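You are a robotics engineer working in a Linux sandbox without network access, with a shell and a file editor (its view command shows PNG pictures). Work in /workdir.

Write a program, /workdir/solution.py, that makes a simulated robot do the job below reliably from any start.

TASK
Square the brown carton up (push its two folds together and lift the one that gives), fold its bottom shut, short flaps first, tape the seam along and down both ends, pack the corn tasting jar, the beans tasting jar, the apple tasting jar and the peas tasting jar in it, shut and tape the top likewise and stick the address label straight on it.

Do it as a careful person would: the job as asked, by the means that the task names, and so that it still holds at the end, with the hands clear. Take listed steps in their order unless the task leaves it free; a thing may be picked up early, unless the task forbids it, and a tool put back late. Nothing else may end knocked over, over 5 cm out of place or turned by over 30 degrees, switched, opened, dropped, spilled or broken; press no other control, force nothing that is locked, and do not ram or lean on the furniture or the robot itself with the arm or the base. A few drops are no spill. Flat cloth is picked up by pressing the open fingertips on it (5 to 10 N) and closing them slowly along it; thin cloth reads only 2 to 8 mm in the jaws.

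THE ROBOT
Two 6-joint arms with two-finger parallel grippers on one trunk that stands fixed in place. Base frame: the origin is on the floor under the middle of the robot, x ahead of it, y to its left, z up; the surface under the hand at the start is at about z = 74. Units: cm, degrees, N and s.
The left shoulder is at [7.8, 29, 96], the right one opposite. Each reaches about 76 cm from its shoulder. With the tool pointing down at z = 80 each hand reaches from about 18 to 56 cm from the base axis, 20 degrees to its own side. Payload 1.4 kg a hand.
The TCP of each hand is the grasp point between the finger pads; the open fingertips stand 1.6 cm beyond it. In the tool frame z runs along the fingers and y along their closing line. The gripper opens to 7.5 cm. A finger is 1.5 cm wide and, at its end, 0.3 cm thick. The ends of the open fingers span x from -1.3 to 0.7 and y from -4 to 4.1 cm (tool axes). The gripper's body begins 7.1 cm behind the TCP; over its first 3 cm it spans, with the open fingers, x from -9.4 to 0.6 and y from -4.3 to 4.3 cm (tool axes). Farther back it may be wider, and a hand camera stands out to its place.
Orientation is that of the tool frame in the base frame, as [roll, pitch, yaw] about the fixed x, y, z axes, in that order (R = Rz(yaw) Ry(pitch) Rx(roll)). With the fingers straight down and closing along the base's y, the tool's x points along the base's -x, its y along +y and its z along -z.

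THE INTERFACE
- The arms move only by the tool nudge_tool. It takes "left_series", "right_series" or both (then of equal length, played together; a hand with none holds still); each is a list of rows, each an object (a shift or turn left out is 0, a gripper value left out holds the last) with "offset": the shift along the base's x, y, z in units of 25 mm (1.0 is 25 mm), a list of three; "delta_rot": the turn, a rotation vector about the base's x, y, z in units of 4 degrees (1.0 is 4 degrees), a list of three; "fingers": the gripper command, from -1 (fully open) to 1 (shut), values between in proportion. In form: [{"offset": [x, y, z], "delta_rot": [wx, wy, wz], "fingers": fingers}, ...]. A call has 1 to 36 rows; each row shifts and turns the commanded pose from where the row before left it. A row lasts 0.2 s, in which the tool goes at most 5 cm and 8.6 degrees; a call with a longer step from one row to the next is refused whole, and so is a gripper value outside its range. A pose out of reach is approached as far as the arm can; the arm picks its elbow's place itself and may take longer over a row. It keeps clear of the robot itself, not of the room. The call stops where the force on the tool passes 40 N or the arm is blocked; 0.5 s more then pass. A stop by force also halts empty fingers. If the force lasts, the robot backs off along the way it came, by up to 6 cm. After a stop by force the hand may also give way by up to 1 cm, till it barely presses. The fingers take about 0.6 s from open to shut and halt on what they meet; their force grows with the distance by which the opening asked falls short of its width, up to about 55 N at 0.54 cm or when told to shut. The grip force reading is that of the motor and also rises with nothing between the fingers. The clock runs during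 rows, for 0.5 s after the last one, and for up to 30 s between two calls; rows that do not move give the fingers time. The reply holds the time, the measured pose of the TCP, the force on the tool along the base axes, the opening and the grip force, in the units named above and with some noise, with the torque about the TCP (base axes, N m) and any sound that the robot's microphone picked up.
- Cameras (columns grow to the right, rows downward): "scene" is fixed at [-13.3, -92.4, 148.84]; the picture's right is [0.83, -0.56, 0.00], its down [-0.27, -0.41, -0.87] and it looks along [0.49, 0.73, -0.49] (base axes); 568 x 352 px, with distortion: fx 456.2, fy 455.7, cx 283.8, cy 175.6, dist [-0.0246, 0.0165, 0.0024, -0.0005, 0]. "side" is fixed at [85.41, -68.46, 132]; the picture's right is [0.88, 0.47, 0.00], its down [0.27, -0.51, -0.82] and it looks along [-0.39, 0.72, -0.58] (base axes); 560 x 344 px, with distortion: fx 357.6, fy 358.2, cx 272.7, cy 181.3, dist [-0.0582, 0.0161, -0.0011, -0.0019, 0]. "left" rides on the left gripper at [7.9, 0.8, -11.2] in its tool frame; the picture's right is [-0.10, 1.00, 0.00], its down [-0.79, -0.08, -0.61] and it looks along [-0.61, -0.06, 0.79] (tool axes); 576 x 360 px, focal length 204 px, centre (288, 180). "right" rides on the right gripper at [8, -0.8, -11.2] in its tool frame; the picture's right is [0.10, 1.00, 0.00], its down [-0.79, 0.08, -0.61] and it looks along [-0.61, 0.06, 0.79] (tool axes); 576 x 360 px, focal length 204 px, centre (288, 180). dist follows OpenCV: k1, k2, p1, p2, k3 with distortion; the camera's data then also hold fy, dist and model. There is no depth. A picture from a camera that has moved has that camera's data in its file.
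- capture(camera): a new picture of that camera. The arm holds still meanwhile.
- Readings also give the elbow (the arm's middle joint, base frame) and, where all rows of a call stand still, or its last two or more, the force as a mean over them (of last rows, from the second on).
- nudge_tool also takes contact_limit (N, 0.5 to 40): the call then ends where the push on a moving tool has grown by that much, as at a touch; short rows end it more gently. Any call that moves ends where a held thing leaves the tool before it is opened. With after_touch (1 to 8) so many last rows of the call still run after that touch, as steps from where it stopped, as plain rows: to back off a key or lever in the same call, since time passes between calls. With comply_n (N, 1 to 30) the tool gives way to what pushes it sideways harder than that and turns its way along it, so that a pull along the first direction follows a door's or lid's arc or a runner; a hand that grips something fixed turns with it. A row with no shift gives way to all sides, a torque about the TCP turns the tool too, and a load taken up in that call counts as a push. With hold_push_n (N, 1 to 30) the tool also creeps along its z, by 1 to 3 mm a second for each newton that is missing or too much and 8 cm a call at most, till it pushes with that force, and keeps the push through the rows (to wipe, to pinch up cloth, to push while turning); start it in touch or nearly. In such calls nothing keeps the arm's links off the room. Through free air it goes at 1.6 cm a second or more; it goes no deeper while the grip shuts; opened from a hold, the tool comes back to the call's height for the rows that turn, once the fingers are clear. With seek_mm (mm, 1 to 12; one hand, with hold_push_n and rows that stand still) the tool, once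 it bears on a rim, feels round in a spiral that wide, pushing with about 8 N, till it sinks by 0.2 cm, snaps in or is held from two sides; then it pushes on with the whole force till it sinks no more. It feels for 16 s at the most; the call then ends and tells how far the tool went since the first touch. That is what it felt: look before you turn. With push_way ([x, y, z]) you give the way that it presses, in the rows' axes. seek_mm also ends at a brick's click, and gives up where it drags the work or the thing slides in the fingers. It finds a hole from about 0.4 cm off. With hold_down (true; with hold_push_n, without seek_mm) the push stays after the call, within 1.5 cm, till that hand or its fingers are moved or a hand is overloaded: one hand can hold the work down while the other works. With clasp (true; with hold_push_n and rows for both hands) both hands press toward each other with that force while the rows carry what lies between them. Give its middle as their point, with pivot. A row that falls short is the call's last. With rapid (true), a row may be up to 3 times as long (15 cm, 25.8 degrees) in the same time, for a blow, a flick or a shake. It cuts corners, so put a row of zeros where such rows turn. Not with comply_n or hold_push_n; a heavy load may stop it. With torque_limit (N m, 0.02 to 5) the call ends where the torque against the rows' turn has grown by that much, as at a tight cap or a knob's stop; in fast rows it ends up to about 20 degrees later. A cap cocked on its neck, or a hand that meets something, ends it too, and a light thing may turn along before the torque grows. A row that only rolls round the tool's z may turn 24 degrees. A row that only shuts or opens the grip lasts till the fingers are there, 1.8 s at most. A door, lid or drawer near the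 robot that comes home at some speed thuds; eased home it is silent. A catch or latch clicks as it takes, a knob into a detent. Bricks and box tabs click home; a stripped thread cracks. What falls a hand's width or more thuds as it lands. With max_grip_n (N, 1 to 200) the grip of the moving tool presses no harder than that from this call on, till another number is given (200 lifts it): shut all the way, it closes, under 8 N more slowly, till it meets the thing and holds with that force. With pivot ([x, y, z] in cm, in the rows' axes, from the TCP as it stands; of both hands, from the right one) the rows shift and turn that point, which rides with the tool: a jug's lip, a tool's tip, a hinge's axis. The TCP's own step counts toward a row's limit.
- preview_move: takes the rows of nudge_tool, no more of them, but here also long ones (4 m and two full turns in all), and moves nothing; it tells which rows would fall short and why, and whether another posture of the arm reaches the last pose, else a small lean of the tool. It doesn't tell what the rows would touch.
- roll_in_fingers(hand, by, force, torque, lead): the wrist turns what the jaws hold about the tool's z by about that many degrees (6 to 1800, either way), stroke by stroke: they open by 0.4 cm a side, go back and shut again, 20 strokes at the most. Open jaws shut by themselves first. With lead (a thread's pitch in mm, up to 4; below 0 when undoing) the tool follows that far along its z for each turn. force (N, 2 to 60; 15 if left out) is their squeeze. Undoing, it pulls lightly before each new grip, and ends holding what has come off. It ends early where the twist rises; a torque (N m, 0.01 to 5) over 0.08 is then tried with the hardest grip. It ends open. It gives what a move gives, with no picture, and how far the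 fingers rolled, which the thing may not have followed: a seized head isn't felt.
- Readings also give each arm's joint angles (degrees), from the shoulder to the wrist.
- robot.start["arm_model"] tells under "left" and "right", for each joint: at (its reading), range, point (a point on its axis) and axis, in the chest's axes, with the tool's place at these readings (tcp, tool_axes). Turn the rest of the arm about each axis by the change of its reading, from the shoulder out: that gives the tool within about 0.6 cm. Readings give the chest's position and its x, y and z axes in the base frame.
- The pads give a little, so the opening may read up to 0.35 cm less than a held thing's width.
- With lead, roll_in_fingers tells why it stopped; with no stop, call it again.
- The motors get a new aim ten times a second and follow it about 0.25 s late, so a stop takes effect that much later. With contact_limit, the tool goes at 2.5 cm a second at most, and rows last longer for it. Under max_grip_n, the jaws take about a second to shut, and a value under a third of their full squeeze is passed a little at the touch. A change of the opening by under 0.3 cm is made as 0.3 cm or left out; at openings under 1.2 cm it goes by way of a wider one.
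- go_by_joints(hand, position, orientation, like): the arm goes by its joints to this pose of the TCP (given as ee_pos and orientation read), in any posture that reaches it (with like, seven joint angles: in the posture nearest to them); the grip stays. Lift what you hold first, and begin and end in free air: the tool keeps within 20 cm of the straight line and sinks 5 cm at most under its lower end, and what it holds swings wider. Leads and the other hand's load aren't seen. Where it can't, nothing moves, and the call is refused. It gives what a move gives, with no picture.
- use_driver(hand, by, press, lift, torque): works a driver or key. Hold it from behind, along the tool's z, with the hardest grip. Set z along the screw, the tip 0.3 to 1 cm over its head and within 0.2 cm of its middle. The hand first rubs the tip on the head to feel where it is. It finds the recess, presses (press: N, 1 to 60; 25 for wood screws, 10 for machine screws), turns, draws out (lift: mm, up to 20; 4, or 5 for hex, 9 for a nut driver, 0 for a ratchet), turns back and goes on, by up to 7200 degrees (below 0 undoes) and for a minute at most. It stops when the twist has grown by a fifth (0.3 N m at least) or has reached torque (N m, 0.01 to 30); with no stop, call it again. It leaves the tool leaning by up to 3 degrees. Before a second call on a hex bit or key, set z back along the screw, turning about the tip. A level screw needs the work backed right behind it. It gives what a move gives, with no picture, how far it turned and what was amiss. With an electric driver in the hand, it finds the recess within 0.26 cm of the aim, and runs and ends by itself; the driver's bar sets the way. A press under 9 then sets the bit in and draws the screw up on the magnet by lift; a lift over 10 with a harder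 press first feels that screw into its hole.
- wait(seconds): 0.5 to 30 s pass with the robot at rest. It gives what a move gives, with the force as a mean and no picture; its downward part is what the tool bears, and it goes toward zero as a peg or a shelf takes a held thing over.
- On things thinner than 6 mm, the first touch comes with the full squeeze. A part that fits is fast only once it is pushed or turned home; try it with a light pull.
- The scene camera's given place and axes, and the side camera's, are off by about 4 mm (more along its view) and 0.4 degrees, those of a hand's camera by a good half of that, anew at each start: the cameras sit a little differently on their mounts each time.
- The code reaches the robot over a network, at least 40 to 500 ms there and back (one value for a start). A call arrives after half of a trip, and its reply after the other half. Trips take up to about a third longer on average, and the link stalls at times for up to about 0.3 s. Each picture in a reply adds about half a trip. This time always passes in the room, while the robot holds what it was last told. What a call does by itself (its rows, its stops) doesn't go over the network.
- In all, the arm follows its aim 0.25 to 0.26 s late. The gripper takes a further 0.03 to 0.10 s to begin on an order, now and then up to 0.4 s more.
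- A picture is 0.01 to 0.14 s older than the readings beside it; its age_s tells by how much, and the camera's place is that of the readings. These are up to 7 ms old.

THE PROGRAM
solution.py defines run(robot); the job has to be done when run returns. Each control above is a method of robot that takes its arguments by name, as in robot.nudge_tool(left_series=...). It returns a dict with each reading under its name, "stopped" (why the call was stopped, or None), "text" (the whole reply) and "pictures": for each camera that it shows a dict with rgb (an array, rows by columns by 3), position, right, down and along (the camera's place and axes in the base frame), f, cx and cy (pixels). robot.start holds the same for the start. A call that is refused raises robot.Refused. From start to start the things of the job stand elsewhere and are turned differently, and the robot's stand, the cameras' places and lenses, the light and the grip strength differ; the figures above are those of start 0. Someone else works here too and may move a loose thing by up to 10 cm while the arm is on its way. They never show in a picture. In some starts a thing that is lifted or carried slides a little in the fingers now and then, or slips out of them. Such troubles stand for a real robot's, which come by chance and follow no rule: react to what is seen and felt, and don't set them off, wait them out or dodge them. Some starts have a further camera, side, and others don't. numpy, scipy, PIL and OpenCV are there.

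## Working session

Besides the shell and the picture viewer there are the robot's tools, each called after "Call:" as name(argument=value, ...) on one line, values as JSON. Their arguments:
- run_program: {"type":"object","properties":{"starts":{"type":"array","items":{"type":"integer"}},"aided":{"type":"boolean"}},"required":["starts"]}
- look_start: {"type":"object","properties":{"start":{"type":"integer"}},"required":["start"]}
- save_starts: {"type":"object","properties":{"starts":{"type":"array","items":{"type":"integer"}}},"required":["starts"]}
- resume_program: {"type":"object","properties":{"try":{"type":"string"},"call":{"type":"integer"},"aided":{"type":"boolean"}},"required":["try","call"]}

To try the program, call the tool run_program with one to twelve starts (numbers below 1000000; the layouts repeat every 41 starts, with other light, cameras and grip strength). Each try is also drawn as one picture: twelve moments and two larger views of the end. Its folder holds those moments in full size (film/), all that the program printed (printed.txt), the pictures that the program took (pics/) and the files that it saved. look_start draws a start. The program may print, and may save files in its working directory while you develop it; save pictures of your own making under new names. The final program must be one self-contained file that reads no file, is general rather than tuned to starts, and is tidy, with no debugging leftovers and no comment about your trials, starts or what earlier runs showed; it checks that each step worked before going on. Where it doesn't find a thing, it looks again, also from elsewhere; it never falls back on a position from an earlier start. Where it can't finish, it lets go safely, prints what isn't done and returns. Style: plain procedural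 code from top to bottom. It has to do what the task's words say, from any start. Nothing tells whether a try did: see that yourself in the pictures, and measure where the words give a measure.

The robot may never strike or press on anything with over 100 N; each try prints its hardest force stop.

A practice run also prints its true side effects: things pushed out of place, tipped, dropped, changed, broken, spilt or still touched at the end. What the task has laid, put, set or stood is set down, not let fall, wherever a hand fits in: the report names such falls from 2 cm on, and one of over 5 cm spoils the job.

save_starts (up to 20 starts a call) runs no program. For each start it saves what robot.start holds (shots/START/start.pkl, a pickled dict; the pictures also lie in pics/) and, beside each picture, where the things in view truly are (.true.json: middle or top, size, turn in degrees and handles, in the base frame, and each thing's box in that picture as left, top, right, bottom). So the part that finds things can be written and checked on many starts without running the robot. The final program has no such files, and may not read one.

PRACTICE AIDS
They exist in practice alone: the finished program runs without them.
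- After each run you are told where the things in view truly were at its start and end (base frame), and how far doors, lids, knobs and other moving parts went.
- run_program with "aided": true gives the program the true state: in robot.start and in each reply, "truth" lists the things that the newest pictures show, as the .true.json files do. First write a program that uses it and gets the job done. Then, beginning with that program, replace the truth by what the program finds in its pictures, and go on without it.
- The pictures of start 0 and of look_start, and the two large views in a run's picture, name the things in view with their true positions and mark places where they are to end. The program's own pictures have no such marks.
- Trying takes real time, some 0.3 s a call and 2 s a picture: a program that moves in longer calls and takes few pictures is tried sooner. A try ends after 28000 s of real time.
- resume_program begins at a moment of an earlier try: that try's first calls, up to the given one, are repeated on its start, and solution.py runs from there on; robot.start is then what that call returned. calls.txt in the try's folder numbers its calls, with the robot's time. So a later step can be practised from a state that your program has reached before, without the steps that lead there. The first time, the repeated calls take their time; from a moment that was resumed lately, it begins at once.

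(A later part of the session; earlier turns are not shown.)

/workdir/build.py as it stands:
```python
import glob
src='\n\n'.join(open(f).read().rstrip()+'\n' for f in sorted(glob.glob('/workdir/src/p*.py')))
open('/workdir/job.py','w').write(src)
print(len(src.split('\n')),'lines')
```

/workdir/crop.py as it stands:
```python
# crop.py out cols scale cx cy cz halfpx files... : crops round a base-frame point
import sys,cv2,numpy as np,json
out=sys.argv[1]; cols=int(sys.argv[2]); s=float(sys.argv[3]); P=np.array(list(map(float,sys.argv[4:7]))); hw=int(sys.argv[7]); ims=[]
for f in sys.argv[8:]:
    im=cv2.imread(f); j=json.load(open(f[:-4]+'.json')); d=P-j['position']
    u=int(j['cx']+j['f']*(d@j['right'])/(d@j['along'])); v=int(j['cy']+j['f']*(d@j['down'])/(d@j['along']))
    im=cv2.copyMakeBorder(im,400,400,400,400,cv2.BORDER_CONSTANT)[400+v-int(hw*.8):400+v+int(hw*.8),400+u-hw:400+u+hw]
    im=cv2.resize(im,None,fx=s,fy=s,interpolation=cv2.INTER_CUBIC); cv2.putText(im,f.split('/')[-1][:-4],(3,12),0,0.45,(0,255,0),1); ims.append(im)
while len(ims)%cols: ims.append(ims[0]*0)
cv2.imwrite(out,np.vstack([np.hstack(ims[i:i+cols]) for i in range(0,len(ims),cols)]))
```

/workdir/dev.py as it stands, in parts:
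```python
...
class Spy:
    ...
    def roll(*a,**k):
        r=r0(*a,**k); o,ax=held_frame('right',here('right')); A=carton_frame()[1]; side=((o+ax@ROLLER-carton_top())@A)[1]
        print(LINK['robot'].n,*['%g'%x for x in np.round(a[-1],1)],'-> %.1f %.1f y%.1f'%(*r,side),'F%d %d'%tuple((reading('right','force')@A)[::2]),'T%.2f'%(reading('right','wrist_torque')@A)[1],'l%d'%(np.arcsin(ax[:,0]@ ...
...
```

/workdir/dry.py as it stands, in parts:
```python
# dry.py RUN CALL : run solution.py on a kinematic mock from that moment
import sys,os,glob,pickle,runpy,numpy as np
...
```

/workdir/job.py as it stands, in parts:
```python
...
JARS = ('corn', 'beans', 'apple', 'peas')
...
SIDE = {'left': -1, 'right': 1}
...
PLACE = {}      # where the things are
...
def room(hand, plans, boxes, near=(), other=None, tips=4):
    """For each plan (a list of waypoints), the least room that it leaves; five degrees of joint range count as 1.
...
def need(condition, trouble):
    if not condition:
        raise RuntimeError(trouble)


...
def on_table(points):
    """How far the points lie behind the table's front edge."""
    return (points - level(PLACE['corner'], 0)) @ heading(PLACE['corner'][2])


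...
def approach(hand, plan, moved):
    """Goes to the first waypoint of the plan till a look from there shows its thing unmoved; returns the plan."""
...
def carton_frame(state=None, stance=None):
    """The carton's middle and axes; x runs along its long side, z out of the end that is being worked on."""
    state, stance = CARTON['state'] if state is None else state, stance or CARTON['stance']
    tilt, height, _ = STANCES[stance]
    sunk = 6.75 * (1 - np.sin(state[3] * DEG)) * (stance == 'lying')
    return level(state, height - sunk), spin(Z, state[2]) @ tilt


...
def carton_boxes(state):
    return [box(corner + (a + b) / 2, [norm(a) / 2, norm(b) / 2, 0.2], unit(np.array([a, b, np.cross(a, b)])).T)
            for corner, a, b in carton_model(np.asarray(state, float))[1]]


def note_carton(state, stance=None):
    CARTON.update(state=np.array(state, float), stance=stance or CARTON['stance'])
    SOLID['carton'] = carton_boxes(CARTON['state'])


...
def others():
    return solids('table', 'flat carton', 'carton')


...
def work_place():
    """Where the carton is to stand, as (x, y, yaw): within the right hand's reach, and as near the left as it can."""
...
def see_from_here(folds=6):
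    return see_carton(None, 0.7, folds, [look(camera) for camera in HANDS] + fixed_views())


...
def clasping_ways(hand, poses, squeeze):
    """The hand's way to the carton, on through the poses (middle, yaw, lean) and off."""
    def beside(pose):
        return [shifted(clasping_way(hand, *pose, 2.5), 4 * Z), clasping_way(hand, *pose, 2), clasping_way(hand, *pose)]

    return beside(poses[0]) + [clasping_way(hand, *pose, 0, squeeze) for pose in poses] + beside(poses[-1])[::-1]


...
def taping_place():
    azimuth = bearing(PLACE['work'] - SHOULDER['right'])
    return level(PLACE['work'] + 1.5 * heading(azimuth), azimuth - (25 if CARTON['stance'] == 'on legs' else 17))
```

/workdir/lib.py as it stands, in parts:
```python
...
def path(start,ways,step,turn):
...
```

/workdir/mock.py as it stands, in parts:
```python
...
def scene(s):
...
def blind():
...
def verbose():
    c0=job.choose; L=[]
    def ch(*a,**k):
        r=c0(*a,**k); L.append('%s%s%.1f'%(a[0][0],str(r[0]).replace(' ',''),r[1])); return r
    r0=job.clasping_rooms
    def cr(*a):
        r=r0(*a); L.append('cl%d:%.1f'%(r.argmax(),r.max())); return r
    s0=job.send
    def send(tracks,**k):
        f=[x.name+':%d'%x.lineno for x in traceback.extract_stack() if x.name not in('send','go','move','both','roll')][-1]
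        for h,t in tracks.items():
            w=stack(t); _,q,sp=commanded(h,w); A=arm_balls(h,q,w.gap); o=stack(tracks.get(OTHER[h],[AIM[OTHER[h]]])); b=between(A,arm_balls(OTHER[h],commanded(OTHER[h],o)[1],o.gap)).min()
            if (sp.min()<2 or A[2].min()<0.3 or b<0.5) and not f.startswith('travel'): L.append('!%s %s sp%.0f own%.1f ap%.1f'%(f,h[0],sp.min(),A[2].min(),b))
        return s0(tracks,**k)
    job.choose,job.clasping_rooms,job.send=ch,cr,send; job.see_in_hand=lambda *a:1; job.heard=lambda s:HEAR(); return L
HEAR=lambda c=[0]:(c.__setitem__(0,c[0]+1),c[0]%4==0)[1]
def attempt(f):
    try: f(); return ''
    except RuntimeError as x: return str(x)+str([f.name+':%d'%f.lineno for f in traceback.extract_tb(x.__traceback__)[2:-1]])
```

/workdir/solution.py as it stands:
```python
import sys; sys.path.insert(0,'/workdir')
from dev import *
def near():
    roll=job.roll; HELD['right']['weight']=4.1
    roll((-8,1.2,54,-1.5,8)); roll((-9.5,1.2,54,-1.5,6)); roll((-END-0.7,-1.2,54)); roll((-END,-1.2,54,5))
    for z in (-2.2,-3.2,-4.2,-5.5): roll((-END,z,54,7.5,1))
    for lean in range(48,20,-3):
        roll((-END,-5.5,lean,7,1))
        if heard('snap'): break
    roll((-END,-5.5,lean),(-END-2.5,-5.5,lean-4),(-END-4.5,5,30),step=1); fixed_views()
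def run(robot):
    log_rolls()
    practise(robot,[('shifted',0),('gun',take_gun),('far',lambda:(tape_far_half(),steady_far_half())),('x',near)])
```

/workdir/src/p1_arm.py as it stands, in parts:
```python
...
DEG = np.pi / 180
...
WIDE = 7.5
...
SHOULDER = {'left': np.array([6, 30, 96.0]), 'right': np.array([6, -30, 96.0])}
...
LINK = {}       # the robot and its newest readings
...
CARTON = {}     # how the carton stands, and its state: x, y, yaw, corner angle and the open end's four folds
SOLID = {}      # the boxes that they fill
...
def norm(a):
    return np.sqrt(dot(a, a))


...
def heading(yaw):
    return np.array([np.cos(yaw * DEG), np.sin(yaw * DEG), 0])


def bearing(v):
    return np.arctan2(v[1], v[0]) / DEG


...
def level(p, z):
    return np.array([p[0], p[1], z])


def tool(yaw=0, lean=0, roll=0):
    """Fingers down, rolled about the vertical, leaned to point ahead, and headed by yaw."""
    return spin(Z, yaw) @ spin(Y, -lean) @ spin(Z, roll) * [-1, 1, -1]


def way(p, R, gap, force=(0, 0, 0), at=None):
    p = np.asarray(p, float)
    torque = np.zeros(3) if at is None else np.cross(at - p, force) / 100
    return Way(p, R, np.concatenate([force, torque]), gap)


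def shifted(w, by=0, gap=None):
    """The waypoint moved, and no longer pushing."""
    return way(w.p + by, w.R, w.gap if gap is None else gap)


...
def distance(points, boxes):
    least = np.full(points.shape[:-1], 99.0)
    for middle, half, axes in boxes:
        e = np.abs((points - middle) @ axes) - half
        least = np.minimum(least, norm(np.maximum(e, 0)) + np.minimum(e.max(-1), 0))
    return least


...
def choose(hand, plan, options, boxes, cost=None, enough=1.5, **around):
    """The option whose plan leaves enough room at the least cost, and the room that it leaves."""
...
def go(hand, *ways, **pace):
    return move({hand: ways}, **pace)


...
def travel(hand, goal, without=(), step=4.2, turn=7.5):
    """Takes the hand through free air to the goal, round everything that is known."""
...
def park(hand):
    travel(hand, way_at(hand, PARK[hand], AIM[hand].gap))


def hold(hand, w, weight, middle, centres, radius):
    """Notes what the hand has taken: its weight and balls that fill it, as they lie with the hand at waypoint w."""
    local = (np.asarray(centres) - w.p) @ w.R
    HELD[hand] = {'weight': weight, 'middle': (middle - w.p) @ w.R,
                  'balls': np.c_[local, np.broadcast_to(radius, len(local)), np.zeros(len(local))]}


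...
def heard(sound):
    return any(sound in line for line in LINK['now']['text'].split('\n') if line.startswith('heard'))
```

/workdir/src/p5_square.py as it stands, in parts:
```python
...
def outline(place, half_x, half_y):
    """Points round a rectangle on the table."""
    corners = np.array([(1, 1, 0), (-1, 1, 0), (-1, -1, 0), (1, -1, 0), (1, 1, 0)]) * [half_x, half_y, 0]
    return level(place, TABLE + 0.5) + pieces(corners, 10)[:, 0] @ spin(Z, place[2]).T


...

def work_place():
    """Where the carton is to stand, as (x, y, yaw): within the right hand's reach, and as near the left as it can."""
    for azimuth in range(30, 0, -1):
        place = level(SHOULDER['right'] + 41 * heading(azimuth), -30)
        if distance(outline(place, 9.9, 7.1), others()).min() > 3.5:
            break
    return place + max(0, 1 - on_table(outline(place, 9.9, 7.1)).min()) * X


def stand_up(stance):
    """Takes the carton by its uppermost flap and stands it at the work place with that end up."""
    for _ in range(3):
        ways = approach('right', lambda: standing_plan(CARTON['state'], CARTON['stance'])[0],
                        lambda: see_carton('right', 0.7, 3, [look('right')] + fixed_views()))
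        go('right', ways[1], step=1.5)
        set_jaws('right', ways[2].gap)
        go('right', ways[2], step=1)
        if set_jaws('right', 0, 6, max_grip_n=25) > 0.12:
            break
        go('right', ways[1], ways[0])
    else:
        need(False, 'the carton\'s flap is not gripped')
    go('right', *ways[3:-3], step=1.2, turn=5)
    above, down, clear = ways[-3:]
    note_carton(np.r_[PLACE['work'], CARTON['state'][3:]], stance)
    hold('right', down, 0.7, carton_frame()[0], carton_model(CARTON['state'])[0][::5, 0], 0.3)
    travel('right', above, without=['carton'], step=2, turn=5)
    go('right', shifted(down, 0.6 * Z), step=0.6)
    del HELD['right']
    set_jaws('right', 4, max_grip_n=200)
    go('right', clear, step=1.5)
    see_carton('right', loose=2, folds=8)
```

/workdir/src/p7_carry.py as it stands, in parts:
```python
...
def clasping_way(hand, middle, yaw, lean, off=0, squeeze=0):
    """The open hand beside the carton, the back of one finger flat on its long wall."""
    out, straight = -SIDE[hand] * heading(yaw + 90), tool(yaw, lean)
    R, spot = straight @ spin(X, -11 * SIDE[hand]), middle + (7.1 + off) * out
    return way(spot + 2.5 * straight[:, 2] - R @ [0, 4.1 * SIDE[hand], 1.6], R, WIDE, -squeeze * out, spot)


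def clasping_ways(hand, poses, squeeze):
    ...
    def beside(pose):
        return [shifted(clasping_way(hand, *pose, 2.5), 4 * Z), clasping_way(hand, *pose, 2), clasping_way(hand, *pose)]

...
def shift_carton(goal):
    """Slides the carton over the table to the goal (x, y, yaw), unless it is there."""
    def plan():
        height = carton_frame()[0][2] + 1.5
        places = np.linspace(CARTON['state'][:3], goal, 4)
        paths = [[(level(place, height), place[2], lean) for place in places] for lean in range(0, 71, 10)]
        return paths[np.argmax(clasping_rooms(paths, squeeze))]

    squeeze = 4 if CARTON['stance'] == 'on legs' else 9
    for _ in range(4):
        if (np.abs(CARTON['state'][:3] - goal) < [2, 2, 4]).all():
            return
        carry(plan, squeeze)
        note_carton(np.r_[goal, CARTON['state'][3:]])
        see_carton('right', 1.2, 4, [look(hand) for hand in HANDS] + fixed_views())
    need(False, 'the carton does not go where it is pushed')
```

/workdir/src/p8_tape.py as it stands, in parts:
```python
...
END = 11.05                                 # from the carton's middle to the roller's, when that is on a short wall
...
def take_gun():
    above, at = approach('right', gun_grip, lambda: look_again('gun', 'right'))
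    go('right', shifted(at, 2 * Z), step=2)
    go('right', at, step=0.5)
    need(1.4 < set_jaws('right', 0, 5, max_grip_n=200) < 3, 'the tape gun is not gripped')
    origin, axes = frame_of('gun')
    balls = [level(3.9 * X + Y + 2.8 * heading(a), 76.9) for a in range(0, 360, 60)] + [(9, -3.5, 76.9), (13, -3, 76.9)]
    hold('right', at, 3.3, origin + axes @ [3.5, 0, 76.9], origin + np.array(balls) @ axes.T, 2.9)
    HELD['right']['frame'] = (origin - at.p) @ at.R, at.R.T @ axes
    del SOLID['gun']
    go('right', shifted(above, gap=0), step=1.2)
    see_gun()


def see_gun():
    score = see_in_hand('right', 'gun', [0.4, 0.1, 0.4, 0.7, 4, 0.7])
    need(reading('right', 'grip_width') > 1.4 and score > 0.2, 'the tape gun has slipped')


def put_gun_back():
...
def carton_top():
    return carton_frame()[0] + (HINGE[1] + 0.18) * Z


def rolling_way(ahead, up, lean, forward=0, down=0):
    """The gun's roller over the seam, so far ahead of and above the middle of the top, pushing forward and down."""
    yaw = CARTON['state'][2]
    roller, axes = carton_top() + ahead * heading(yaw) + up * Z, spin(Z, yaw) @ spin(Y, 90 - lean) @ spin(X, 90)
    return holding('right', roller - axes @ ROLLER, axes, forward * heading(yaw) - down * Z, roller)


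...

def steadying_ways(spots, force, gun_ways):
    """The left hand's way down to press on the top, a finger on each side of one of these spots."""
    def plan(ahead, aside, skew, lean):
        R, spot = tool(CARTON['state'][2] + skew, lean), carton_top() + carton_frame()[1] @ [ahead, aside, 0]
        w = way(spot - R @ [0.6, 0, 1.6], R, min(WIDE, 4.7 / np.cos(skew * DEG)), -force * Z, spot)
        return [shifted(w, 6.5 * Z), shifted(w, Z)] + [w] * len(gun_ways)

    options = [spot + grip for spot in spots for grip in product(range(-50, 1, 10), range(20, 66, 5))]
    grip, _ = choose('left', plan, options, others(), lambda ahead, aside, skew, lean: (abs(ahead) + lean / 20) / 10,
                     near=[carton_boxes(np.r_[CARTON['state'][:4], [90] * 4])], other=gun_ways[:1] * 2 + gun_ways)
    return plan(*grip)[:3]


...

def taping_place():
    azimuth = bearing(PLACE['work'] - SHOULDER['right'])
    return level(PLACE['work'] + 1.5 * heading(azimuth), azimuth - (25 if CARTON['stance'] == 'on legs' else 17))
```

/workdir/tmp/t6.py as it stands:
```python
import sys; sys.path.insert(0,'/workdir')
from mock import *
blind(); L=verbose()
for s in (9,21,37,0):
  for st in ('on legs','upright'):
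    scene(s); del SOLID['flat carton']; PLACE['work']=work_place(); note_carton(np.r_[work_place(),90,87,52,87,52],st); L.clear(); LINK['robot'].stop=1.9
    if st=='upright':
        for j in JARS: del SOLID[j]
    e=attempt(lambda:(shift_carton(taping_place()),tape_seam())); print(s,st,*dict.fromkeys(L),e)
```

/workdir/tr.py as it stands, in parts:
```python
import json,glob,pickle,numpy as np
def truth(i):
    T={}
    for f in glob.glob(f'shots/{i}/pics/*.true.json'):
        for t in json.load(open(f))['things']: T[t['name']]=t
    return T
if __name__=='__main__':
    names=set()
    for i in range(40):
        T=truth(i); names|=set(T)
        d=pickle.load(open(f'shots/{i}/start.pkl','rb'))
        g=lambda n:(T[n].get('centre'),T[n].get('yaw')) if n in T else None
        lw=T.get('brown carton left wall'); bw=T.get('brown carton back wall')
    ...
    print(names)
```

Call:
resume_program(try="101_start9", call=240)

```text
start 9: the program ran to its end; ended at 410 s after 22 calls; force stops 0; side effects: gift back bottom is still touched; gift front bottom is still touched; gift gun is still touched; picture: runs/106_start9/film.png
truly, at the start (base frame, cm): corn tasting jar middle [33.4, 30.4, 77.9], turned -100.0 degrees; brown carton inside top [35.9, -7.3, 81.1], turned -117.0 degrees; beans tasting jar middle [31.9, 21.5, 77.9], turned -100.0 degrees; apple tasting jar middle [41.9, 28.9, 77.9], turned -100.0 degrees; peas tasting jar middle [40.4, 20.1, 77.9], turned -100.0 degrees; address label middle [51.4, 14.8, 81.5], turned -93.0 degrees; brown carton left bottom flap middle [33.9, -3.1, 74.8], turned to 0.0 degrees (shut 90.0, open 0.0); brown carton front bottom flap middle [32.3, -5.4, 74.2], turned to 0.0 degrees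 (shut 90.0, open 0.0); brown carton left wall middle [40.7, -6.6, 74.8], turned to 2.0 degrees (shut 90.0, open 0.0); brown carton back bottom flap middle [26.1, -17.4, 75.0], turned to 0.0 degrees (shut 90.0, open 0.0); brown carton right bottom flap middle [25.2, -20.1, 74.4], turned to -0.0 degrees (shut 90.0, open 0.0); brown carton back wall middle [33.3, -21.1, 75.0], turned to 178.0 degrees (shut 90.0, open 0.0); tasting jar board middle [36.9, 25.2, 74.4], turned -100.0 degrees; brown carton left top flap middle [47.4, -10.1, 74.8], turned to 0.0 degrees (shut 90.0, open 0.0); brown carton front top flap middle [46.5, -12.7, 74.2], turned to 0.0 degrees (shut 90.0, open 0.0); brown carton right wall middle [32.0, -23.6, 74.4], turned to 2.0 degrees (shut 90.0, open 0.0)
truly, at the end (base frame, cm): brown carton middle [42.1, -2.6, 85.4], turned -176.0 degrees; corn tasting jar middle [33.4, 30.4, 77.9], turned -100.0 degrees; brown carton inside top [42.6, -9.5, 89.3], turned -176.0 degrees; beans tasting jar middle [31.9, 21.5, 77.9], turned -100.0 degrees; apple tasting jar middle [41.9, 28.9, 77.9], turned -100.0 degrees; peas tasting jar middle [40.4, 20.1, 77.9], turned -100.0 degrees; address label middle [51.4, 14.8, 81.5], turned -93.0 degrees; brown carton front bottom flap middle [42.4, -6.0, 89.9], turned to 90.4 degrees (shut 90.0, open 0.0); brown carton left bottom flap middle [48.8, -9.1, 89.6], turned to 90.0 degrees (shut 90.0, open 0.0); brown carton back bottom flap middle [42.9, -13.0, 89.9], turned to 90.4 degrees (shut 90.0, open 0.0); red tape gun middle [23.7, -10.9, 109.8], turned 1.0 degrees; brown carton left wall middle [52.3, -8.8, 85.4], turned to 89.9 degrees (shut 90.0, open 0.0); brown carton right bottom flap middle [36.4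, -10.0, 89.6], turned to 90.0 degrees (shut 90.0, open 0.0); brown carton back wall middle [43.1, -16.4, 85.4], turned to 90.1 degrees (shut 90.0, open 0.0); brown carton right wall middle [33.0, -10.3, 85.4], turned to 89.9 degrees (shut 90.0, open 0.0); brown carton left top flap middle [52.3, -8.8, 77.8], turned to -0.0 degrees (shut 90.0, open 0.0)
truly, parts that move: brown carton left bottom flap turns from 90 (shut) to 0 (open) degrees: 0 at the start, 0 to 90 on the way, 90 at the end; brown carton front bottom flap turns from 90 (shut) to 0 (open) degrees: 0 at the start, 0 to 90.4 on the way, 90.4 at the end; brown carton left wall turns from 90 (shut) to 0 (open) degrees: 2 at the start, 2 to 89.9 on the way, 89.9 at the end; brown carton back bottom flap turns from 90 (shut) to 0 (open) degrees: 0 at the start, 0 to 90.4 on the way, 90.4 at the end; brown carton right bottom flap turns from 90 (shut) to 0 (open) degrees: -0 at the start, -0 to 90 on the way, 90 at the end; brown carton back wall turns from 90 (shut) to 0 (open) degrees: 178 at the start, 90.1 to 178 on the way, 90.1 at the end; brown carton left top flap turns from 90 (shut) to 0 (open) degrees: 0 at the start, 0 to 0 on the way, -0 at the end; brown carton front top flap turns from 90 (shut) to 0 (open) degrees: 0 at the start, 0 to 0 on the way, 0 at the end
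241 -8 1.2 54 -1.5 8 -> -8.2 0.9 y0.2 F0 4 T-0.77 l53 a0 0 riprip 
242 -9.5 1.2 54 -1.5 6 -> -13.3 -3.2 y-0.8 F0 -2 T0.26 l43 a-1 0  
243 -11.8 -1.2 54 -> -12.2 -1.7 y-0.3 F0 -3 T0.35 l52 a0 0  
244 -11 -1.2 54 5 -> -9.5 0.5 y-0.7 F-1 -2 T0.36 l58 a-1 0  
245 -11 -2.2 54 7.5 1 -> -8.1 0.6 y-1.6 F0 -2 T0.30 l61 a-2 2  
246 -11 -3.2 54 7.5 1 -> -7.6 0.6 y-1.5 F0 -1 T0.10 l63 a-2 1  
247 -11 -4.2 54 7.5 1 -> -7.1 0.7 y-1.3 F-1 -1 T-0.06 l65 a-2 1  
248 -11 -5.5 54 7.5 1 -> -6.6 0.8 y-1.2 F0 0 T-0.32 l68 a-2 1 rip 
249 -11 -5.5 48 7 1 -> -5.8 0.8 y-0.8 F0 0 T-0.30 l63 a-1 1 rip 
250 -11 -5.5 45 7 1 -> -5.5 0.8 y-0.7 F0 -1 T-0.31 l61 a0 1  
251 -11 -5.5 42 7 1 -> -5.0 0.9 y-0.4 F0 0 T-0.35 l59 a0 1  
252 -11 -5.5 39 7 1 -> -4.4 0.9 y-0.3 F0 0 T-0.45 l57 a0 1  
253 -11 -5.5 36 7 1 -> -3.9 1.2 y-0.0 F0 2 T-0.52 l55 a1 1 rip 
254 -11 -5.5 33 7 1 -> -3.4 1.2 y0.2 F-1 0 T-0.54 l53 a1 1  
255 -11 -5.5 30 7 1 -> -3.0 1.2 y0.4 F0 2 T-0.55 l51 a2 1  
256 -11 -5.5 27 7 1 -> -2.7 1.2 y0.8 F-1 4 T-0.64 l49 a3 0 rip 
257 -11 -5.5 24 7 1 -> -3.2 1.0 y1.8 F-4 7 T-0.59 l45 a5 -1  
  NOTE 258 the left wrist leant on something, up to 10 N
258 -11 -5.5 21 7 1 -> -3.5 0.7 y2.4 F-9 5 T-0.79 l42 a7 -1  
  NOTE 259 the left wrist leant on something, up to 10 N
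259 -15.6 5 30 -> -15.9 4.7 y-0.1 F0 -3 T0.30 l29 a0 0  snap
== x n262 t409
```

```bash
cd /workdir && P=runs/106_start9/pics; python3 crop.py tmp/m.png 2 3 36 -9 88 50 $(ls $P/*.png | tail -2)
```

```text
(no output)
```

View /workdir/tmp/m.png

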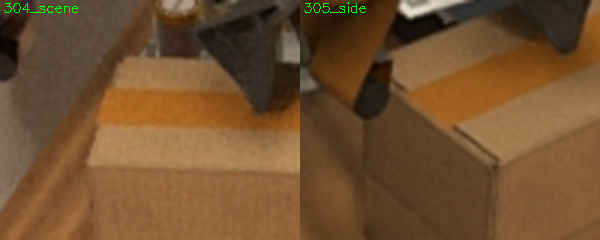

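```bash
cd /workdir && python3 - <<'E'
s=open('solution.py').read()
s=s.replace("roll((-END-0.7,-1.2,54)); roll((-END,-1.2,54,5))","roll((-END,-2,54)); need(roll((-END,-2,54,6))[1]<-1,'over')").replace("(-2.2,-3.2,-4.2,-5.5)","(-3,-4,-5,-6)").replace("-5.5","-6")
open('solution.py','w').write(s)
E
```

```text
(no output)
```

Call:
resume_program(try="101_start9", call=240)

```text
start 9: the program ran to its end; ended at 401 s after 16 calls; force stops 0; side effects: gift back bottom is still touched; gift front bottom is still touched; gift gun is still touched; picture: runs/107_start9/film.png
truly, at the start (base frame, cm): corn tasting jar middle [33.4, 30.4, 77.9], turned -100.0 degrees; brown carton inside top [35.9, -7.3, 81.1], turned -117.0 degrees; beans tasting jar middle [31.9, 21.5, 77.9], turned -100.0 degrees; apple tasting jar middle [41.9, 28.9, 77.9], turned -100.0 degrees; peas tasting jar middle [40.4, 20.1, 77.9], turned -100.0 degrees; address label middle [51.4, 14.8, 81.5], turned -93.0 degrees; brown carton left bottom flap middle [33.9, -3.1, 74.8], turned to 0.0 degrees (shut 90.0, open 0.0); brown carton front bottom flap middle [32.3, -5.4, 74.2], turned to 0.0 degrees (shut 90.0, open 0.0); brown carton left wall middle [40.7, -6.6, 74.8], turned to 2.0 degrees (shut 90.0, open 0.0); brown carton back bottom flap middle [26.1, -17.4, 75.0], turned to 0.0 degrees (shut 90.0, open 0.0); brown carton right bottom flap middle [25.2, -20.1, 74.4], turned to -0.0 degrees (shut 90.0, open 0.0); brown carton back wall middle [33.3, -21.1, 75.0], turned to 178.0 degrees (shut 90.0, open 0.0); tasting jar board middle [36.9, 25.2, 74.4], turned -100.0 degrees; brown carton left top flap middle [47.4, -10.1, 74.8], turned to 0.0 degrees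 (shut 90.0, open 0.0); brown carton front top flap middle [46.5, -12.7, 74.2], turned to 0.0 degrees (shut 90.0, open 0.0); brown carton right wall middle [32.0, -23.6, 74.4], turned to 2.0 degrees (shut 90.0, open 0.0)
truly, at the end (base frame, cm): brown carton middle [42.1, -2.6, 85.4], turned -176.0 degrees; corn tasting jar middle [33.4, 30.4, 77.9], turned -100.0 degrees; brown carton inside top [42.6, -9.5, 89.3], turned -176.0 degrees; beans tasting jar middle [31.9, 21.5, 77.9], turned -100.0 degrees; apple tasting jar middle [41.9, 28.9, 77.9], turned -100.0 degrees; peas tasting jar middle [40.4, 20.1, 77.9], turned -100.0 degrees; address label middle [51.4, 14.8, 81.5], turned -93.0 degrees; brown carton front bottom flap middle [42.4, -6.0, 89.9], turned to 90.3 degrees (shut 90.0, open 0.0); brown carton left bottom flap middle [48.9, -9.0, 89.6], turned to 90.0 degrees (shut 90.0, open 0.0); brown carton back bottom flap middle [42.9, -13.0, 89.9], turned to 90.4 degrees (shut 90.0, open 0.0); red tape gun middle [23.6, -10.6, 109.6], turned 3.0 degrees; brown carton left wall middle [52.3, -8.8, 85.4], turned to 89.9 degrees (shut 90.0, open 0.0); brown carton right bottom flap middle [36.4, -10.0, 89.6], turned to 90.0 degrees (shut 90.0, open 0.0); brown carton back wall middle [43.1, -16.4, 85.4], turned to 90.1 degrees (shut 90.0, open 0.0); brown carton right wall middle [33.0, -10.2, 85.4], turned to 89.9 degrees (shut 90.0, open 0.0); brown carton left top flap middle [52.3, -8.8, 77.8], turned to -0.0 degrees (shut 90.0, open 0.0)
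truly, parts that move: brown carton left bottom flap turns from 90 (shut) to 0 (open) degrees: 0 at the start, 0 to 90 on the way, 90 at the end; brown carton front bottom flap turns from 90 (shut) to 0 (open) degrees: 0 at the start, 0 to 90.3 on the way, 90.3 at the end; brown carton left wall turns from 90 (shut) to 0 (open) degrees: 2 at the start, 2 to 89.9 on the way, 89.9 at the end; brown carton back bottom flap turns from 90 (shut) to 0 (open) degrees: 0 at the start, 0 to 90.4 on the way, 90.4 at the end; brown carton right bottom flap turns from 90 (shut) to 0 (open) degrees: -0 at the start, -0 to 90 on the way, 90 at the end; brown carton back wall turns from 90 (shut) to 0 (open) degrees: 178 at the start, 90.1 to 178 on the way, 90.1 at the end; brown carton left top flap turns from 90 (shut) to 0 (open) degrees: 0 at the start, 0 to 0 on the way, -0 at the end; brown carton front top flap turns from 90 (shut) to 0 (open) degrees: 0 at the start, 0 to 0 on the way, 0 at the end
241 -8 1.2 54 -1.5 8 -> -8.2 0.9 y0.2 F0 4 T-0.77 l53 a0 0 riprip 
242 -9.5 1.2 54 -1.5 6 -> -13.3 -3.2 y-0.8 F0 -2 T0.26 l43 a-1 0  
243 -11 -2 54 -> -11.6 -2.6 y-0.3 F0 -3 T0.34 l52 a0 0  
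244 -11 -2 54 6 -> -11.1 -2.1 y-0.4 F-5 -3 T0.85 l54 a0 0 rip 
245 -11 -3 54 7.5 1 -> -11.0 -3.1 y-0.5 F-4 -1 T1.02 l54 a0 0 rip 
246 -11 -4 54 7.5 1 -> -11.0 -4.1 y-0.5 F-2 -2 T0.87 l54 a0 0  
247 -11 -5 54 7.5 1 -> -11.0 -5.0 y-0.5 F-3 -3 T0.86 l54 a0 0 rip 
248 -11 -6 54 7.5 1 -> -11.0 -6.0 y-0.5 F-2 -2 T0.82 l54 a0 1  
249 -11 -6 48 7 1 -> -11.1 -6.1 y-0.5 F-3 -5 T0.97 l48 a0 0  
250 -11 -6 45 7 1 -> -11.1 -6.2 y-0.5 F-5 -6 T1.02 l45 a0 0  
251 -11 -6 42 7 1 -> -11.1 -6.2 y-0.4 F-5 -4 T0.99 l42 a0 0  
252 -11 -6 39 7 1 -> -11.1 -6.1 y-0.5 F-6 -3 T0.95 l39 a0 1  snap
253 -15.6 5 30 -> -15.9 4.6 y-0.2 F0 -5 T0.25 l29 a0 0  
== x n256 t401
```

```bash
cd /workdir && P=runs/107_start9/pics; python3 crop.py tmp/m.png 2 3 36 -9 88 50 $(ls $P/*.png | tail -2)
```

```text
(no output)
```

View /workdir/tmp/m.png

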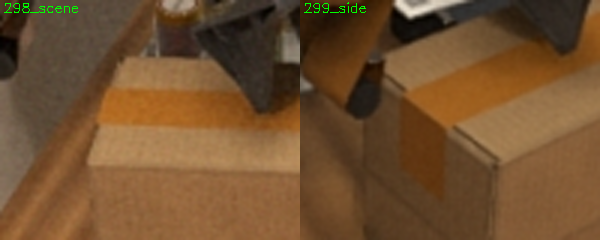

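```bash
cd /workdir && python3 - <<'E'
s=open('src/p8_tape.py').read()
a=s.index('def steadying_ways'); 
s=s[:a]+'''def steadying_ways(spots, skews, forward, gun_ways):
    """The left hand's way down to press on the top against the gun, a finger on each side of one of these spots."""
    def plan(ahead, aside, skew, lean):
        R, spot = tool(yaw + skew, lean), carton_top() + carton_frame()[1] @ [ahead, aside, 0]
        w = way(spot - R @ [0.6, 0, 1.6], R, min(WIDE, 4.7 / np.cos(skew * DEG)), forward * heading(yaw) - 26 * Z, spot)
        return [shifted(w, 6.5 * Z), shifted(w, Z)] + [w] * len(gun_ways)

    yaw, options = CARTON['state'][2], [spot + grip for spot in spots for grip in product(skews, range(20, 66, 5))]
    grip, _ = choose('left', plan, options, others(), lambda ahead, aside, skew, lean: (abs(ahead) + lean / 10) / 10,
                     near=[carton_boxes(np.r_[CARTON['state'][:4], [90] * 4])], other=gun_ways[:1] * 2 + gun_ways)
    return plan(*grip)[:3]


def tape_wall(wall, first, last, lean):
    """Rolls along an end wall from one height to another, pressing harder till the tape is heard to unroll."""
    for force in -np.sign(wall) * np.array([8, 10, 12]):
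        roll((wall, first, lean), (wall, first, lean, 0.75 * force))
        pull = np.sign(first - last)
        got = roll((wall, first - pull / 2, lean, force, pull), (wall, last, lean, force, pull))
        if heard('rip') > 1 and abs(got[0] - wall) < 1.2:
            return got[0], force
        roll((1.15 * wall, got[1], lean), (1.15 * wall, first, lean), step=0.8)
    need(False, 'the tape does not stick to an end of the carton')


def tape_far_end():
    """Sticks the tape on the far wall and rolls it up and over the rim; returns how far ahead that wall is felt."""
    roll((END + 3, -5.7, 17), step=1.5)
    wall, force = tape_wall(END, -5.7, -1.3, 17)
    for up in np.arange(-0.9, 1.6, 0.35):
        ahead, height = roll((END, up, 19, 0.8 * force, -1))
        if wall - ahead > 0.3:
            break
    over = height + 1.8 - np.sqrt(1.44 - (1.2 - np.clip(wall - ahead, 0, 1.2)) ** 2)
    for lift in (0.2, 0.6, 1.0):
        if roll((wall - 1, over + lift, 21, -3), (wall - 2.3, over + lift, 21, -2, 6))[0] < wall - 1.3:
            return wall
    need(False, 'the tape gun does not get over the carton\\'s rim')


def tape_near_end(wall):
    """Rolls the tape over the near rim and down the wall, and tips the gun till its blade cuts."""
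    over = roll((wall + 2.5, 1.2, 52, -1.5, 9))[1]
    roll((wall + 1, over, 52, -1.5, 6))
    wall, force = tape_wall(wall, over - 3, over - 7.4, 52)
    for lean in range(44, 25, -3):
        roll((wall, over - 7.4, lean, 0.9 * force, 1))
        if heard('snap'):
            roll((wall, over - 7, lean), (wall - 2.5, over - 7, lean - 4), (wall - 2.5, 5, 30), step=1)
            return
    need(False, 'the tape is not cut')


def tape_seam():
    take_gun()
    first = [rolling_way(END + 3, 4, 24), rolling_way(END, -5, 17, -8), rolling_way(5, 1.2, 21, 0, 14)]
    steady = approach('left', lambda: steadying_ways(product((-3, -4.5, -6), [0]), range(-50, 1, 10), 3, first), see_from_here)
    go('left', *steady[1:], step=0.5)
    note_carton(np.r_[CARTON['state'][:4], [90] * 4])
    travel('right', rolling_way(END + 3, 4, 24), step=3)
    see_gun()
    see_from_here(2)
    wall = tape_far_end() - 2 * END
    roll((7.5, 1.2, 21, -1.5, 11), (5, 1.2, 21, -1.5, 14))
    go('left', *steady[1::-1], step=1.2)
    park('left')
    roll((-4, 1.2, 25, -1.5, 14), (-6, 1.2, 52, -1.5, 9))
    last = [rolling_way(-6, 1.2, 52), rolling_way(-END, -5, 52, 8), rolling_way(-END, -5, 30, 8)]
    steady = steadying_ways(product((1, 3, 5), (0, 2)), range(-80, 1, 10), -3, last)
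    travel('left', steady[0])
    go('left', steady[1], step=1.5)
    go('left', steady[2], step=0.35)
    tape_near_end(wall)
    go('left', *steady[1::-1], step=1.2)
    put_gun_back()


'''+s[s.index('def taping_place'):]
s=s.replace("hold('right', at, 3.3,","hold('right', at, 4.1,")
open('src/p8_tape.py','w').write(s)
s=open('src/p1_arm.py').read()
s=s.replace("""    return any(sound in line for line in LINK['now']['text'].split('\\n') if line.startswith('heard'))""","""    return sum(line.count(sound) for line in LINK['now']['text'].split('\\n') if line.startswith('heard'))""")
open('src/p1_arm.py','w').write(s)
s=open('mock.py').read()
s=s.replace("job.heard=lambda s:HEAR()","job.heard=lambda s:2 if s=='rip' else HEAR()")
open('mock.py','w').write(s)
E
python3 build.py; cat > tmp/t7.py <<'E'
import sys; sys.path.insert(0,'/workdir')
from mock import *
for s in range(40):
    scene(s); w=work_place(); print(s,'%.0f %.0f r%.0f a%.0f e%.0f'%(*w[:2],norm(w[:2]-SHOULDER['right'][:2]),bearing(w-SHOULDER['right']),on_table(level(w,0))),'pl%.0f'%distance(level(w,76),SOLID['placard']),end=' | ')
E
python3 tmp/t7.py; grep -h "heard" -r runs/*/printed.txt | sort | uniq -c | sort -rn | head -5 | cut -c1-200
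```

```text
1638 lines
0 44 -10 r43 a28 e13 pl31 | 1 42 -10 r41 a30 e20 pl25 | 2 42 -10 r41 a30 e13 pl31 | 3 43 -13 r41 a25 e24 pl20 | 4 42 -10 r41 a30 e17 pl28 | 5 43 -12 r41 a26 e13 pl32 | 6 42 -10 r41 a30 e26 pl21 | 7 42 -10 r41 a30 e18 pl26 | 8 42 -10 r41 a30 e18 pl27 | 9 42 -10 r41 a30 e24 pl22 | 10 42 -10 r41 a30 e15 pl30 | 11 42 -10 r41 a30 e22 pl22 | 12 42 -10 r41 a30 e16 pl29 | 13 42 -10 r41 a30 e23 pl22 | 14 42 -10 r41 a30 e19 pl25 | 15 42 -10 r41 a30 e22 pl23 | 16 42 -10 r41 a30 e19 pl25 | 17 42 -10 r41 a30 e22 pl22 | 18 42 -11 r41 a28 e19 pl25 | 19 46 -20 r41 a14 e29 pl18 | 20 45 -14 r43 a22 e13 pl32 | 21 46 -24 r41 a9 e20 pl24 | 22 42 -10 r41 a30 e20 pl25 | 23 42 -10 r41 a30 e19 pl26 | 24 42 -11 r41 a28 e13 pl31 | 25 42 -10 r41 a30 e14 pl30 | 26 42 -10 r41 a30 e17 pl28 | 27 42 -10 r41 a30 e18 pl27 | 28 42 -10 r41 a30 e21 pl24 | 29 42 -10 r41 a30 e20 pl24 | 30 42 -10 r41 a30 e41 pl22 | 31 42 -10 r41 a30 e13 pl31 | 32 42 -10 r41 a30 e16 pl28 | 33 42 -10 r41 a30 e15 pl29 | 34 46 -20 r41 a14 e17 pl28 | 35 42 -10 r41 a30 e20 pl25 | 36 42 -10 r41 a30 e16 pl29 | 37 46 -21 r41 a13 e15 pl29 | 38 44 -15 r41 a21 e19 pl26 | 39 42 -10 r41 a30 e24 pl21 |       1   NOTE 377.0 ['heard: snap']
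      1   NOTE 357.8 ['heard: snap']
      1   NOTE 356.7 ['heard: rip, rip, rip']
      1   NOTE 352.4 ['heard: rip, rip, rip']
      1   NOTE 347.6 ['heard: rip, rip, rip']
```

```bash
cd /workdir && python3 - <<'E'
s=open('src/p8_tape.py').read()
s=s.replace("level(PLACE['work'] + 1.5 * heading(azimuth),","level(SHOULDER['right'] + 42.5 * heading(azimuth),")
open('src/p8_tape.py','w').write(s)
s=open('mock.py').read()
s=s.replace("    job.choose,job.clasping_rooms","    ro=job.roll; job.roll=lambda *a,**k:ro(*a,**k)-[0.5*(a[-1][1]>0.1),0]\n    job.choose,job.clasping_rooms")
open('mock.py','w').write(s)
E
python3 build.py; sed -i 's/(9,21,37,0)/(9,21,19,0)/' tmp/t6.py; python3 tmp/t6.py
```

```text
1638 lines
9 on legs cl5:4.3 l(-3,0,-20,50)2.8 l(5,2,-80,40)2.0 !<lambda>:72 r sp2 own1.1 ap8.1 
9 upright cl2:0.8 l(-3,0,-10,50)3.0 l(5,2,-40,25)1.8 !<lambda>:72 r sp2 own1.7 ap8.1 
21 on legs cl5:3.8 l(-3,0,-30,55)2.7 l(5,2,-50,65)-0.2 !<lambda>:72 r sp2 own1.1 ap5.3 !tape_seam:1631 l sp-0 own6.7 ap5.2 
21 upright cl5:0.8 l(-3,0,-30,50)2.1 l(5,2,-60,65)0.9 !<lambda>:72 r sp2 own1.8 ap6.2 
19 on legs cl5:2.8 l(-3,0,-20,50)2.6 l(5,2,-70,65)1.0 !<lambda>:72 r sp2 own1.1 ap7.2 
19 upright cl7:-2.8 !carry:1447 r sp-4 own2.0 ap12.7 a place is out of the right hand's reach['shift_carton:1462', 'carry:1447', 'move:343', 'send:71', 'send:308']
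0 on legs cl5:3.2 l(-3,0,-20,50)2.8 l(5,2,-80,40)1.6 !<lambda>:72 r sp2 own1.1 ap8.1 
0 upright cl5:2.8 l(-3,0,-10,50)3.0 l(5,2,-80,30)2.0 !<lambda>:72 r sp2 own1.8 ap8.1 
```

```bash
cd /workdir && cat > tmp/t7.py <<'E'
import sys; sys.path.insert(0,'/workdir')
from mock import *
for s in range(40):
    scene(s); del SOLID['flat carton']; PLACE['work']=work_place(); note_carton(np.r_[work_place(),90,87,52,87,52],'upright')
    for j in JARS: del SOLID[j]
    places=np.linspace(CARTON['state'][:3],taping_place(),4)
    paths=[[(level(p,80.2),p[2],l) for p in places] for l in range(0,71,10)]
    r=[room(h,[clasping_ways(h,p,9) for p in paths],others()) for h in HANDS]
    if np.min(r,0).max()<1.5: print(s,PLACE['work'].round(),PLACE['label'].round(),PLACE['board'].round(),r[0].round(1),r[1].round(1))
E
python3 tmp/t7.py
```

```text
1 [ 42. -10. -30.] [52.  4. -9.] [  36.   16. -171.] [-4.1 -2.4 -2.7 -2.9 -3.3 -3.6 -3.4 -2.8] [ 5.7  7.4  6.3  5.4  4.4  3.3  2.4 -0.1]
3 [ 43. -13. -30.] [ 49.  12. -18.] [34. 11. 91.] [-8.7 -2.8 -0.4 -0.3 -0.2 -0.3 -0.3 -0.8] [ 5.7  8.5  7.5  6.   4.5  3.3  2.3 -0.3]
6 [ 42. -10. -30.] [46. 16. -1.] [31. 19. 11.] [-4.1  0.   0.8  1.   1.2  0.7  0.3 -0.1] [ 5.7  7.4  6.3  5.4  4.4  3.3  2.4 -0.1]
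8 [ 42. -10. -30.] [53. 15.  2.] [ 37.  23. 125.] [-4.1  1.3  1.2  1.   1.   0.9  0.9  0.9] [ 5.7  7.4  6.3  5.4  4.4  3.3  2.4 -0.1]
9 [ 42. -10. -30.] [51. 15. -3.] [  37.   25. -100.] [-4.1  0.6  0.8  0.6  0.5  0.1 -0.3 -0.8] [ 5.7  7.4  6.3  5.4  4.4  3.3  2.4 -0.1]
10 [ 42. -10. -30.] [56. 12. -7.] [ 43.  21. 179.] [-4.1 -0.1  0.1  0.4  0.7  0.8  1.   0.8] [ 5.7  7.4  6.3  5.4  4.4  3.3  2.4 -0.1]
11 [ 42. -10. -30.] [ 51.   8. -23.] [ 32.  21. -95.] [-4.1 -4.  -3.9 -3.7 -3.4 -3.1 -3.1 -2.8] [ 5.7  7.4  6.3  5.4  4.4  3.3  2.4 -0.1]
14 [ 42. -10. -30.] [ 49.  14. -23.] [ 34.  21. -88.] [-4.1 -0.8 -0.8 -0.9 -1.  -1.2 -1.3 -1.6] [ 5.7  7.4  6.3  5.4  4.4  3.3  2.4 -0.1]
16 [ 42. -10. -30.] [55.  9. 12.] [37. 20. 63.] [-4.1 -1.2 -1.1 -0.9 -0.4  0.2  0.1 -0.8] [ 5.7  7.4  6.3  5.4  4.4  3.3  2.4 -0.1]
17 [ 42. -10. -30.] [52.  8. 15.] [34. 18. 86.] [-4.1 -2.3 -2.5 -2.7 -2.9 -3.  -2.7 -2.4] [ 5.7  7.4  6.3  5.4  4.4  3.3  2.4 -0.1]
18 [ 42. -11. -30.] [ 53.   8. -10.] [  38.   13. -180.] [-5.9 -2.4 -2.3 -2.3 -2.2 -2.1 -2.1 -2. ] [ 5.7  8.1  7.   5.8  4.4  3.3  2.3 -0.2]
19 [ 46. -20. -30.] [47. -1.  7.] [31. 13.  7.] [-18.5 -12.5  -6.3  -4.2  -4.3  -3.9  -3.4  -2.8] [ 5.7  8.5  8.8  7.   5.3  3.8  2.6 -0.9]
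21 [ 46. -24. -30.] [55.  2.  4.] [ 39.   1. -99.] [-22.6 -16.6 -10.5  -4.3   0.8   0.8   0.4  -0.8] [ 5.7  7.8  8.3  7.6  5.8  4.2  2.9 -0.8]
22 [ 42. -10. -30.] [48. 14.  3.] [ 34.  15. -94.] [-4.1 -0.3  0.2  0.2  0.1  0.  -0.3 -0.8] [ 5.7  7.4  6.3  5.4  4.4  3.3  2.4 -0.1]
23 [ 42. -10. -30.] [ 56.  12. -24.] [ 40.  17. -83.] [-4.1 -0.7 -0.7 -0.5 -0.3 -0.1  0.1 -0.8] [ 5.7  7.4  6.3  5.4  4.4  3.3  2.4 -0.1]
27 [ 42. -10. -30.] [ 52.  12. -15.] [  36.   21. -180.] [-4.1 -1.1 -1.1 -1.1 -1.1 -1.2 -1.3 -1.6] [ 5.7  7.4  6.3  5.4  4.4  3.3  2.4 -0.1]
28 [ 42. -10. -30.] [ 53.   6. -31.] [ 37.  19. 168.] [-4.1 -2.5 -2.8 -3.2 -3.6 -3.9 -3.4 -2.8] [ 5.7  7.4  6.3  5.4  4.4  3.3  2.4 -0.1]
29 [ 42. -10. -30.] [52. 11. -7.] [ 36.  15. 106.] [-4.1 -2.  -2.  -2.  -1.9 -1.9 -1.9 -1.9] [ 5.7  7.4  6.3  5.4  4.4  3.3  2.4 -0.1]
30 [ 42. -10. -30.] [43. 17. -9.] [ 27.  19. -82.] [-4.1  0.1  0.7  0.8  0.2  0.  -0.3 -0.3] [ 5.7  7.4  6.3  5.4  4.4  3.3  2.4 -0.1]
35 [ 42. -10. -30.] [58. 10. -7.] [42. 22. 84.] [-4.1 -0.   0.1  0.3  0.6  1.2  1.2  1. ] [ 5.7  7.4  6.3  5.4  4.4  3.3  2.4 -0.1]
```

```bash
cd /workdir && python3 - <<'E'
s=open('src/p5_square.py').read()
a=s.index('def work_place'); b=s.index('def stand_up')
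s=s[:a]+'''def taping_place(azimuth, stance):
    return level(SHOULDER['right'] + 42.5 * heading(azimuth), azimuth - (25 if stance == 'on legs' else 19))


def work_place():
    """Where the carton is to stand, as (x, y, yaw): within the right hand's reach, and as near the left as it can."""
    for azimuth in range(30, 0, -1):
        place = level(SHOULDER['right'] + 41 * heading(azimuth), -30)
        turned = outline(taping_place(azimuth, 'upright'), 9.9, 8.1)
        if distance(outline(place, 9.9, 7.1), others()).min() > 3 and distance(turned, others()).min() > 1.5:
            break
    return place + max(0, 1 - on_table(outline(place, 9.9, 7.1)).min()) * X


'''+s[b:]
open('src/p5_square.py','w').write(s)
s=open('src/p8_tape.py').read()
s=s[:s.index('\n\ndef taping_place')]
s=s.replace("def tape_seam():\n","def tape_seam():\n    shift_carton(taping_place(bearing(PLACE['work'] - SHOULDER['right']), CARTON['stance']))\n")
open('src/p8_tape.py','w').write(s)
s=open('src/p7_carry.py').read()
s=s.replace('"""The open hand beside','"""The hand beside').replace("""    return way(spot + 2.5 * straight[:, 2] - R @ [0, 4.1 * SIDE[hand], 1.6], R, WIDE, -squeeze * out, spot)""","""    gap = 1.2 if CARTON['stance'] == 'upright' else WIDE
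    return way(spot + 2.5 * straight[:, 2] - R @ [0, (gap / 2 + 0.35) * SIDE[hand], 1.6], R, gap, -squeeze * out, spot)""")
s=s.replace("[shifted(clasping_way(hand, *pose, 2.5), 4 * Z), clasping_way(hand, *pose, 2),","[shifted(clasping_way(hand, *pose, 2), 5 * Z), clasping_way(hand, *pose, 1.5),")
s=s.replace("for lean in range(0, 71, 10)]","for lean in leans]").replace("    squeeze = 4 if CARTON['stance'] == 'on legs' else 9\n","    squeeze, leans = (4, range(0, 71, 10)) if CARTON['stance'] == 'on legs' else (9, range(15, 46, 10))\n")
open('src/p7_carry.py','w').write(s)
E
python3 build.py; cat > tmp/t6.py <<'E'
import sys; sys.path.insert(0,'/workdir')
from mock import *
blind(); L=verbose()
for s in map(int,sys.argv[1:]):
  for st in ('on legs','upright'):
    scene(s); del SOLID['flat carton']; PLACE['work']=work_place(); note_carton(np.r_[work_place(),90,87,52,87,52],st); L.clear(); LINK['robot'].stop=1.9
    if st=='upright':
        for j in JARS: del SOLID[j]
    e=attempt(tape_seam); print(s,st,PLACE['work'][:2].round(),*[l for l in dict.fromkeys(L) if 'r sp2' not in l],e)
E
python3 tmp/t6.py 1 11 19 21 28 34 37 38
```

```text
1640 lines
1 on legs [ 43. -13.] cl6:3.1 l(-3,0,-20,50)2.8 l(5,2,-80,50)2.0 
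1 upright [ 43. -13.] cl1:0.7 l(-3,0,-20,50)2.8 l(5,2,-80,40)2.0 !<lambda>:72 r sp-3 own0.6 ap8.1 a place is out of the right hand's reach['tape_near_end:1608', 'tape_wall:1582', '<lambda>:72', 'roll:1559', 'go:349', 'move:343', 'send:71', 'send:308']
11 on legs [ 42. -11.] cl6:3.2 l(-3,0,-20,50)2.8 l(5,2,-70,40)1.5 
11 upright [ 42. -11.] cl1:2.0 l(-3,0,-10,50)2.8 l(5,2,-30,30)1.9 !<lambda>:72 r sp-3 own0.6 ap5.9 a place is out of the right hand's reach['tape_near_end:1608', 'tape_wall:1582', '<lambda>:72', 'roll:1559', 'go:349', 'move:343', 'send:71', 'send:308']
19 on legs [ 46. -19.] cl5:2.8 l(-3,0,-20,50)2.8 l(5,2,-70,65)1.7 
19 upright [ 46. -19.] cl2:-0.2 l(-3,0,-20,50)2.8 l(5,2,-70,55)1.4 !<lambda>:72 r sp-3 own0.6 ap7.4 a place is out of the right hand's reach['tape_near_end:1608', 'tape_wall:1582', '<lambda>:72', 'roll:1559', 'go:349', 'move:343', 'send:71', 'send:308']
21 on legs [ 46. -23.] cl5:3.8 l(-3,0,-20,55)2.8 l(5,2,-50,65)-0.2 
21 upright [ 46. -23.] cl3:4.6 l(-3,0,-30,50)2.2 l(5,2,-70,65)1.2 !<lambda>:72 r sp-3 own0.6 ap7.2 a place is out of the right hand's reach['tape_near_end:1608', 'tape_wall:1582', '<lambda>:72', 'roll:1559', 'go:349', 'move:343', 'send:71', 'send:308']
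28 on legs [ 43. -13.] cl6:3.1 l(-3,0,-20,50)2.8 l(5,2,-70,45)1.5 
28 upright [ 43. -13.] cl1:2.2 l(-3,0,-20,50)2.8 l(5,2,-80,40)2.0 !<lambda>:72 r sp-3 own0.6 ap8.1 a place is out of the right hand's reach['tape_near_end:1608', 'tape_wall:1582', '<lambda>:72', 'roll:1559', 'go:349', 'move:343', 'send:71', 'send:308']
34 on legs [ 46. -20.] cl5:3.8 l(-3,0,-20,50)2.6 l(5,2,-70,65)1.0 
34 upright [ 46. -20.] cl3:4.3 l(-3,0,-20,50)2.8 l(5,2,-70,60)1.7 !<lambda>:72 r sp-3 own0.6 ap7.3 a place is out of the right hand's reach['tape_near_end:1608', 'tape_wall:1582', '<lambda>:72', 'roll:1559', 'go:349', 'move:343', 'send:71', 'send:308']
37 on legs [ 46. -20.] cl5:3.3 l(-3,0,-20,50)2.6 l(5,2,-70,65)1.0 
37 upright [ 46. -20.] cl3:4.4 l(-3,0,-20,50)2.8 l(5,2,-70,60)1.7 !<lambda>:72 r sp-3 own0.6 ap7.3 a place is out of the right hand's reach['tape_near_end:1608', 'tape_wall:1582', '<lambda>:72', 'roll:1559', 'go:349', 'move:343', 'send:71', 'send:308']
38 on legs [ 44. -15.] cl4:4.8 l(-3,0,-20,50)2.8 l(5,2,-70,50)1.6 
38 upright [ 44. -15.] cl2:6.1 l(-3,0,-20,50)2.8 l(5,2,-70,40)1.5 !<lambda>:72 r sp-3 own0.6 ap7.7 a place is out of the right hand's reach['tape_near_end:1608', 'tape_wall:1582', '<lambda>:72', 'roll:1559', 'go:349', 'move:343', 'send:71', 'send:308']
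```

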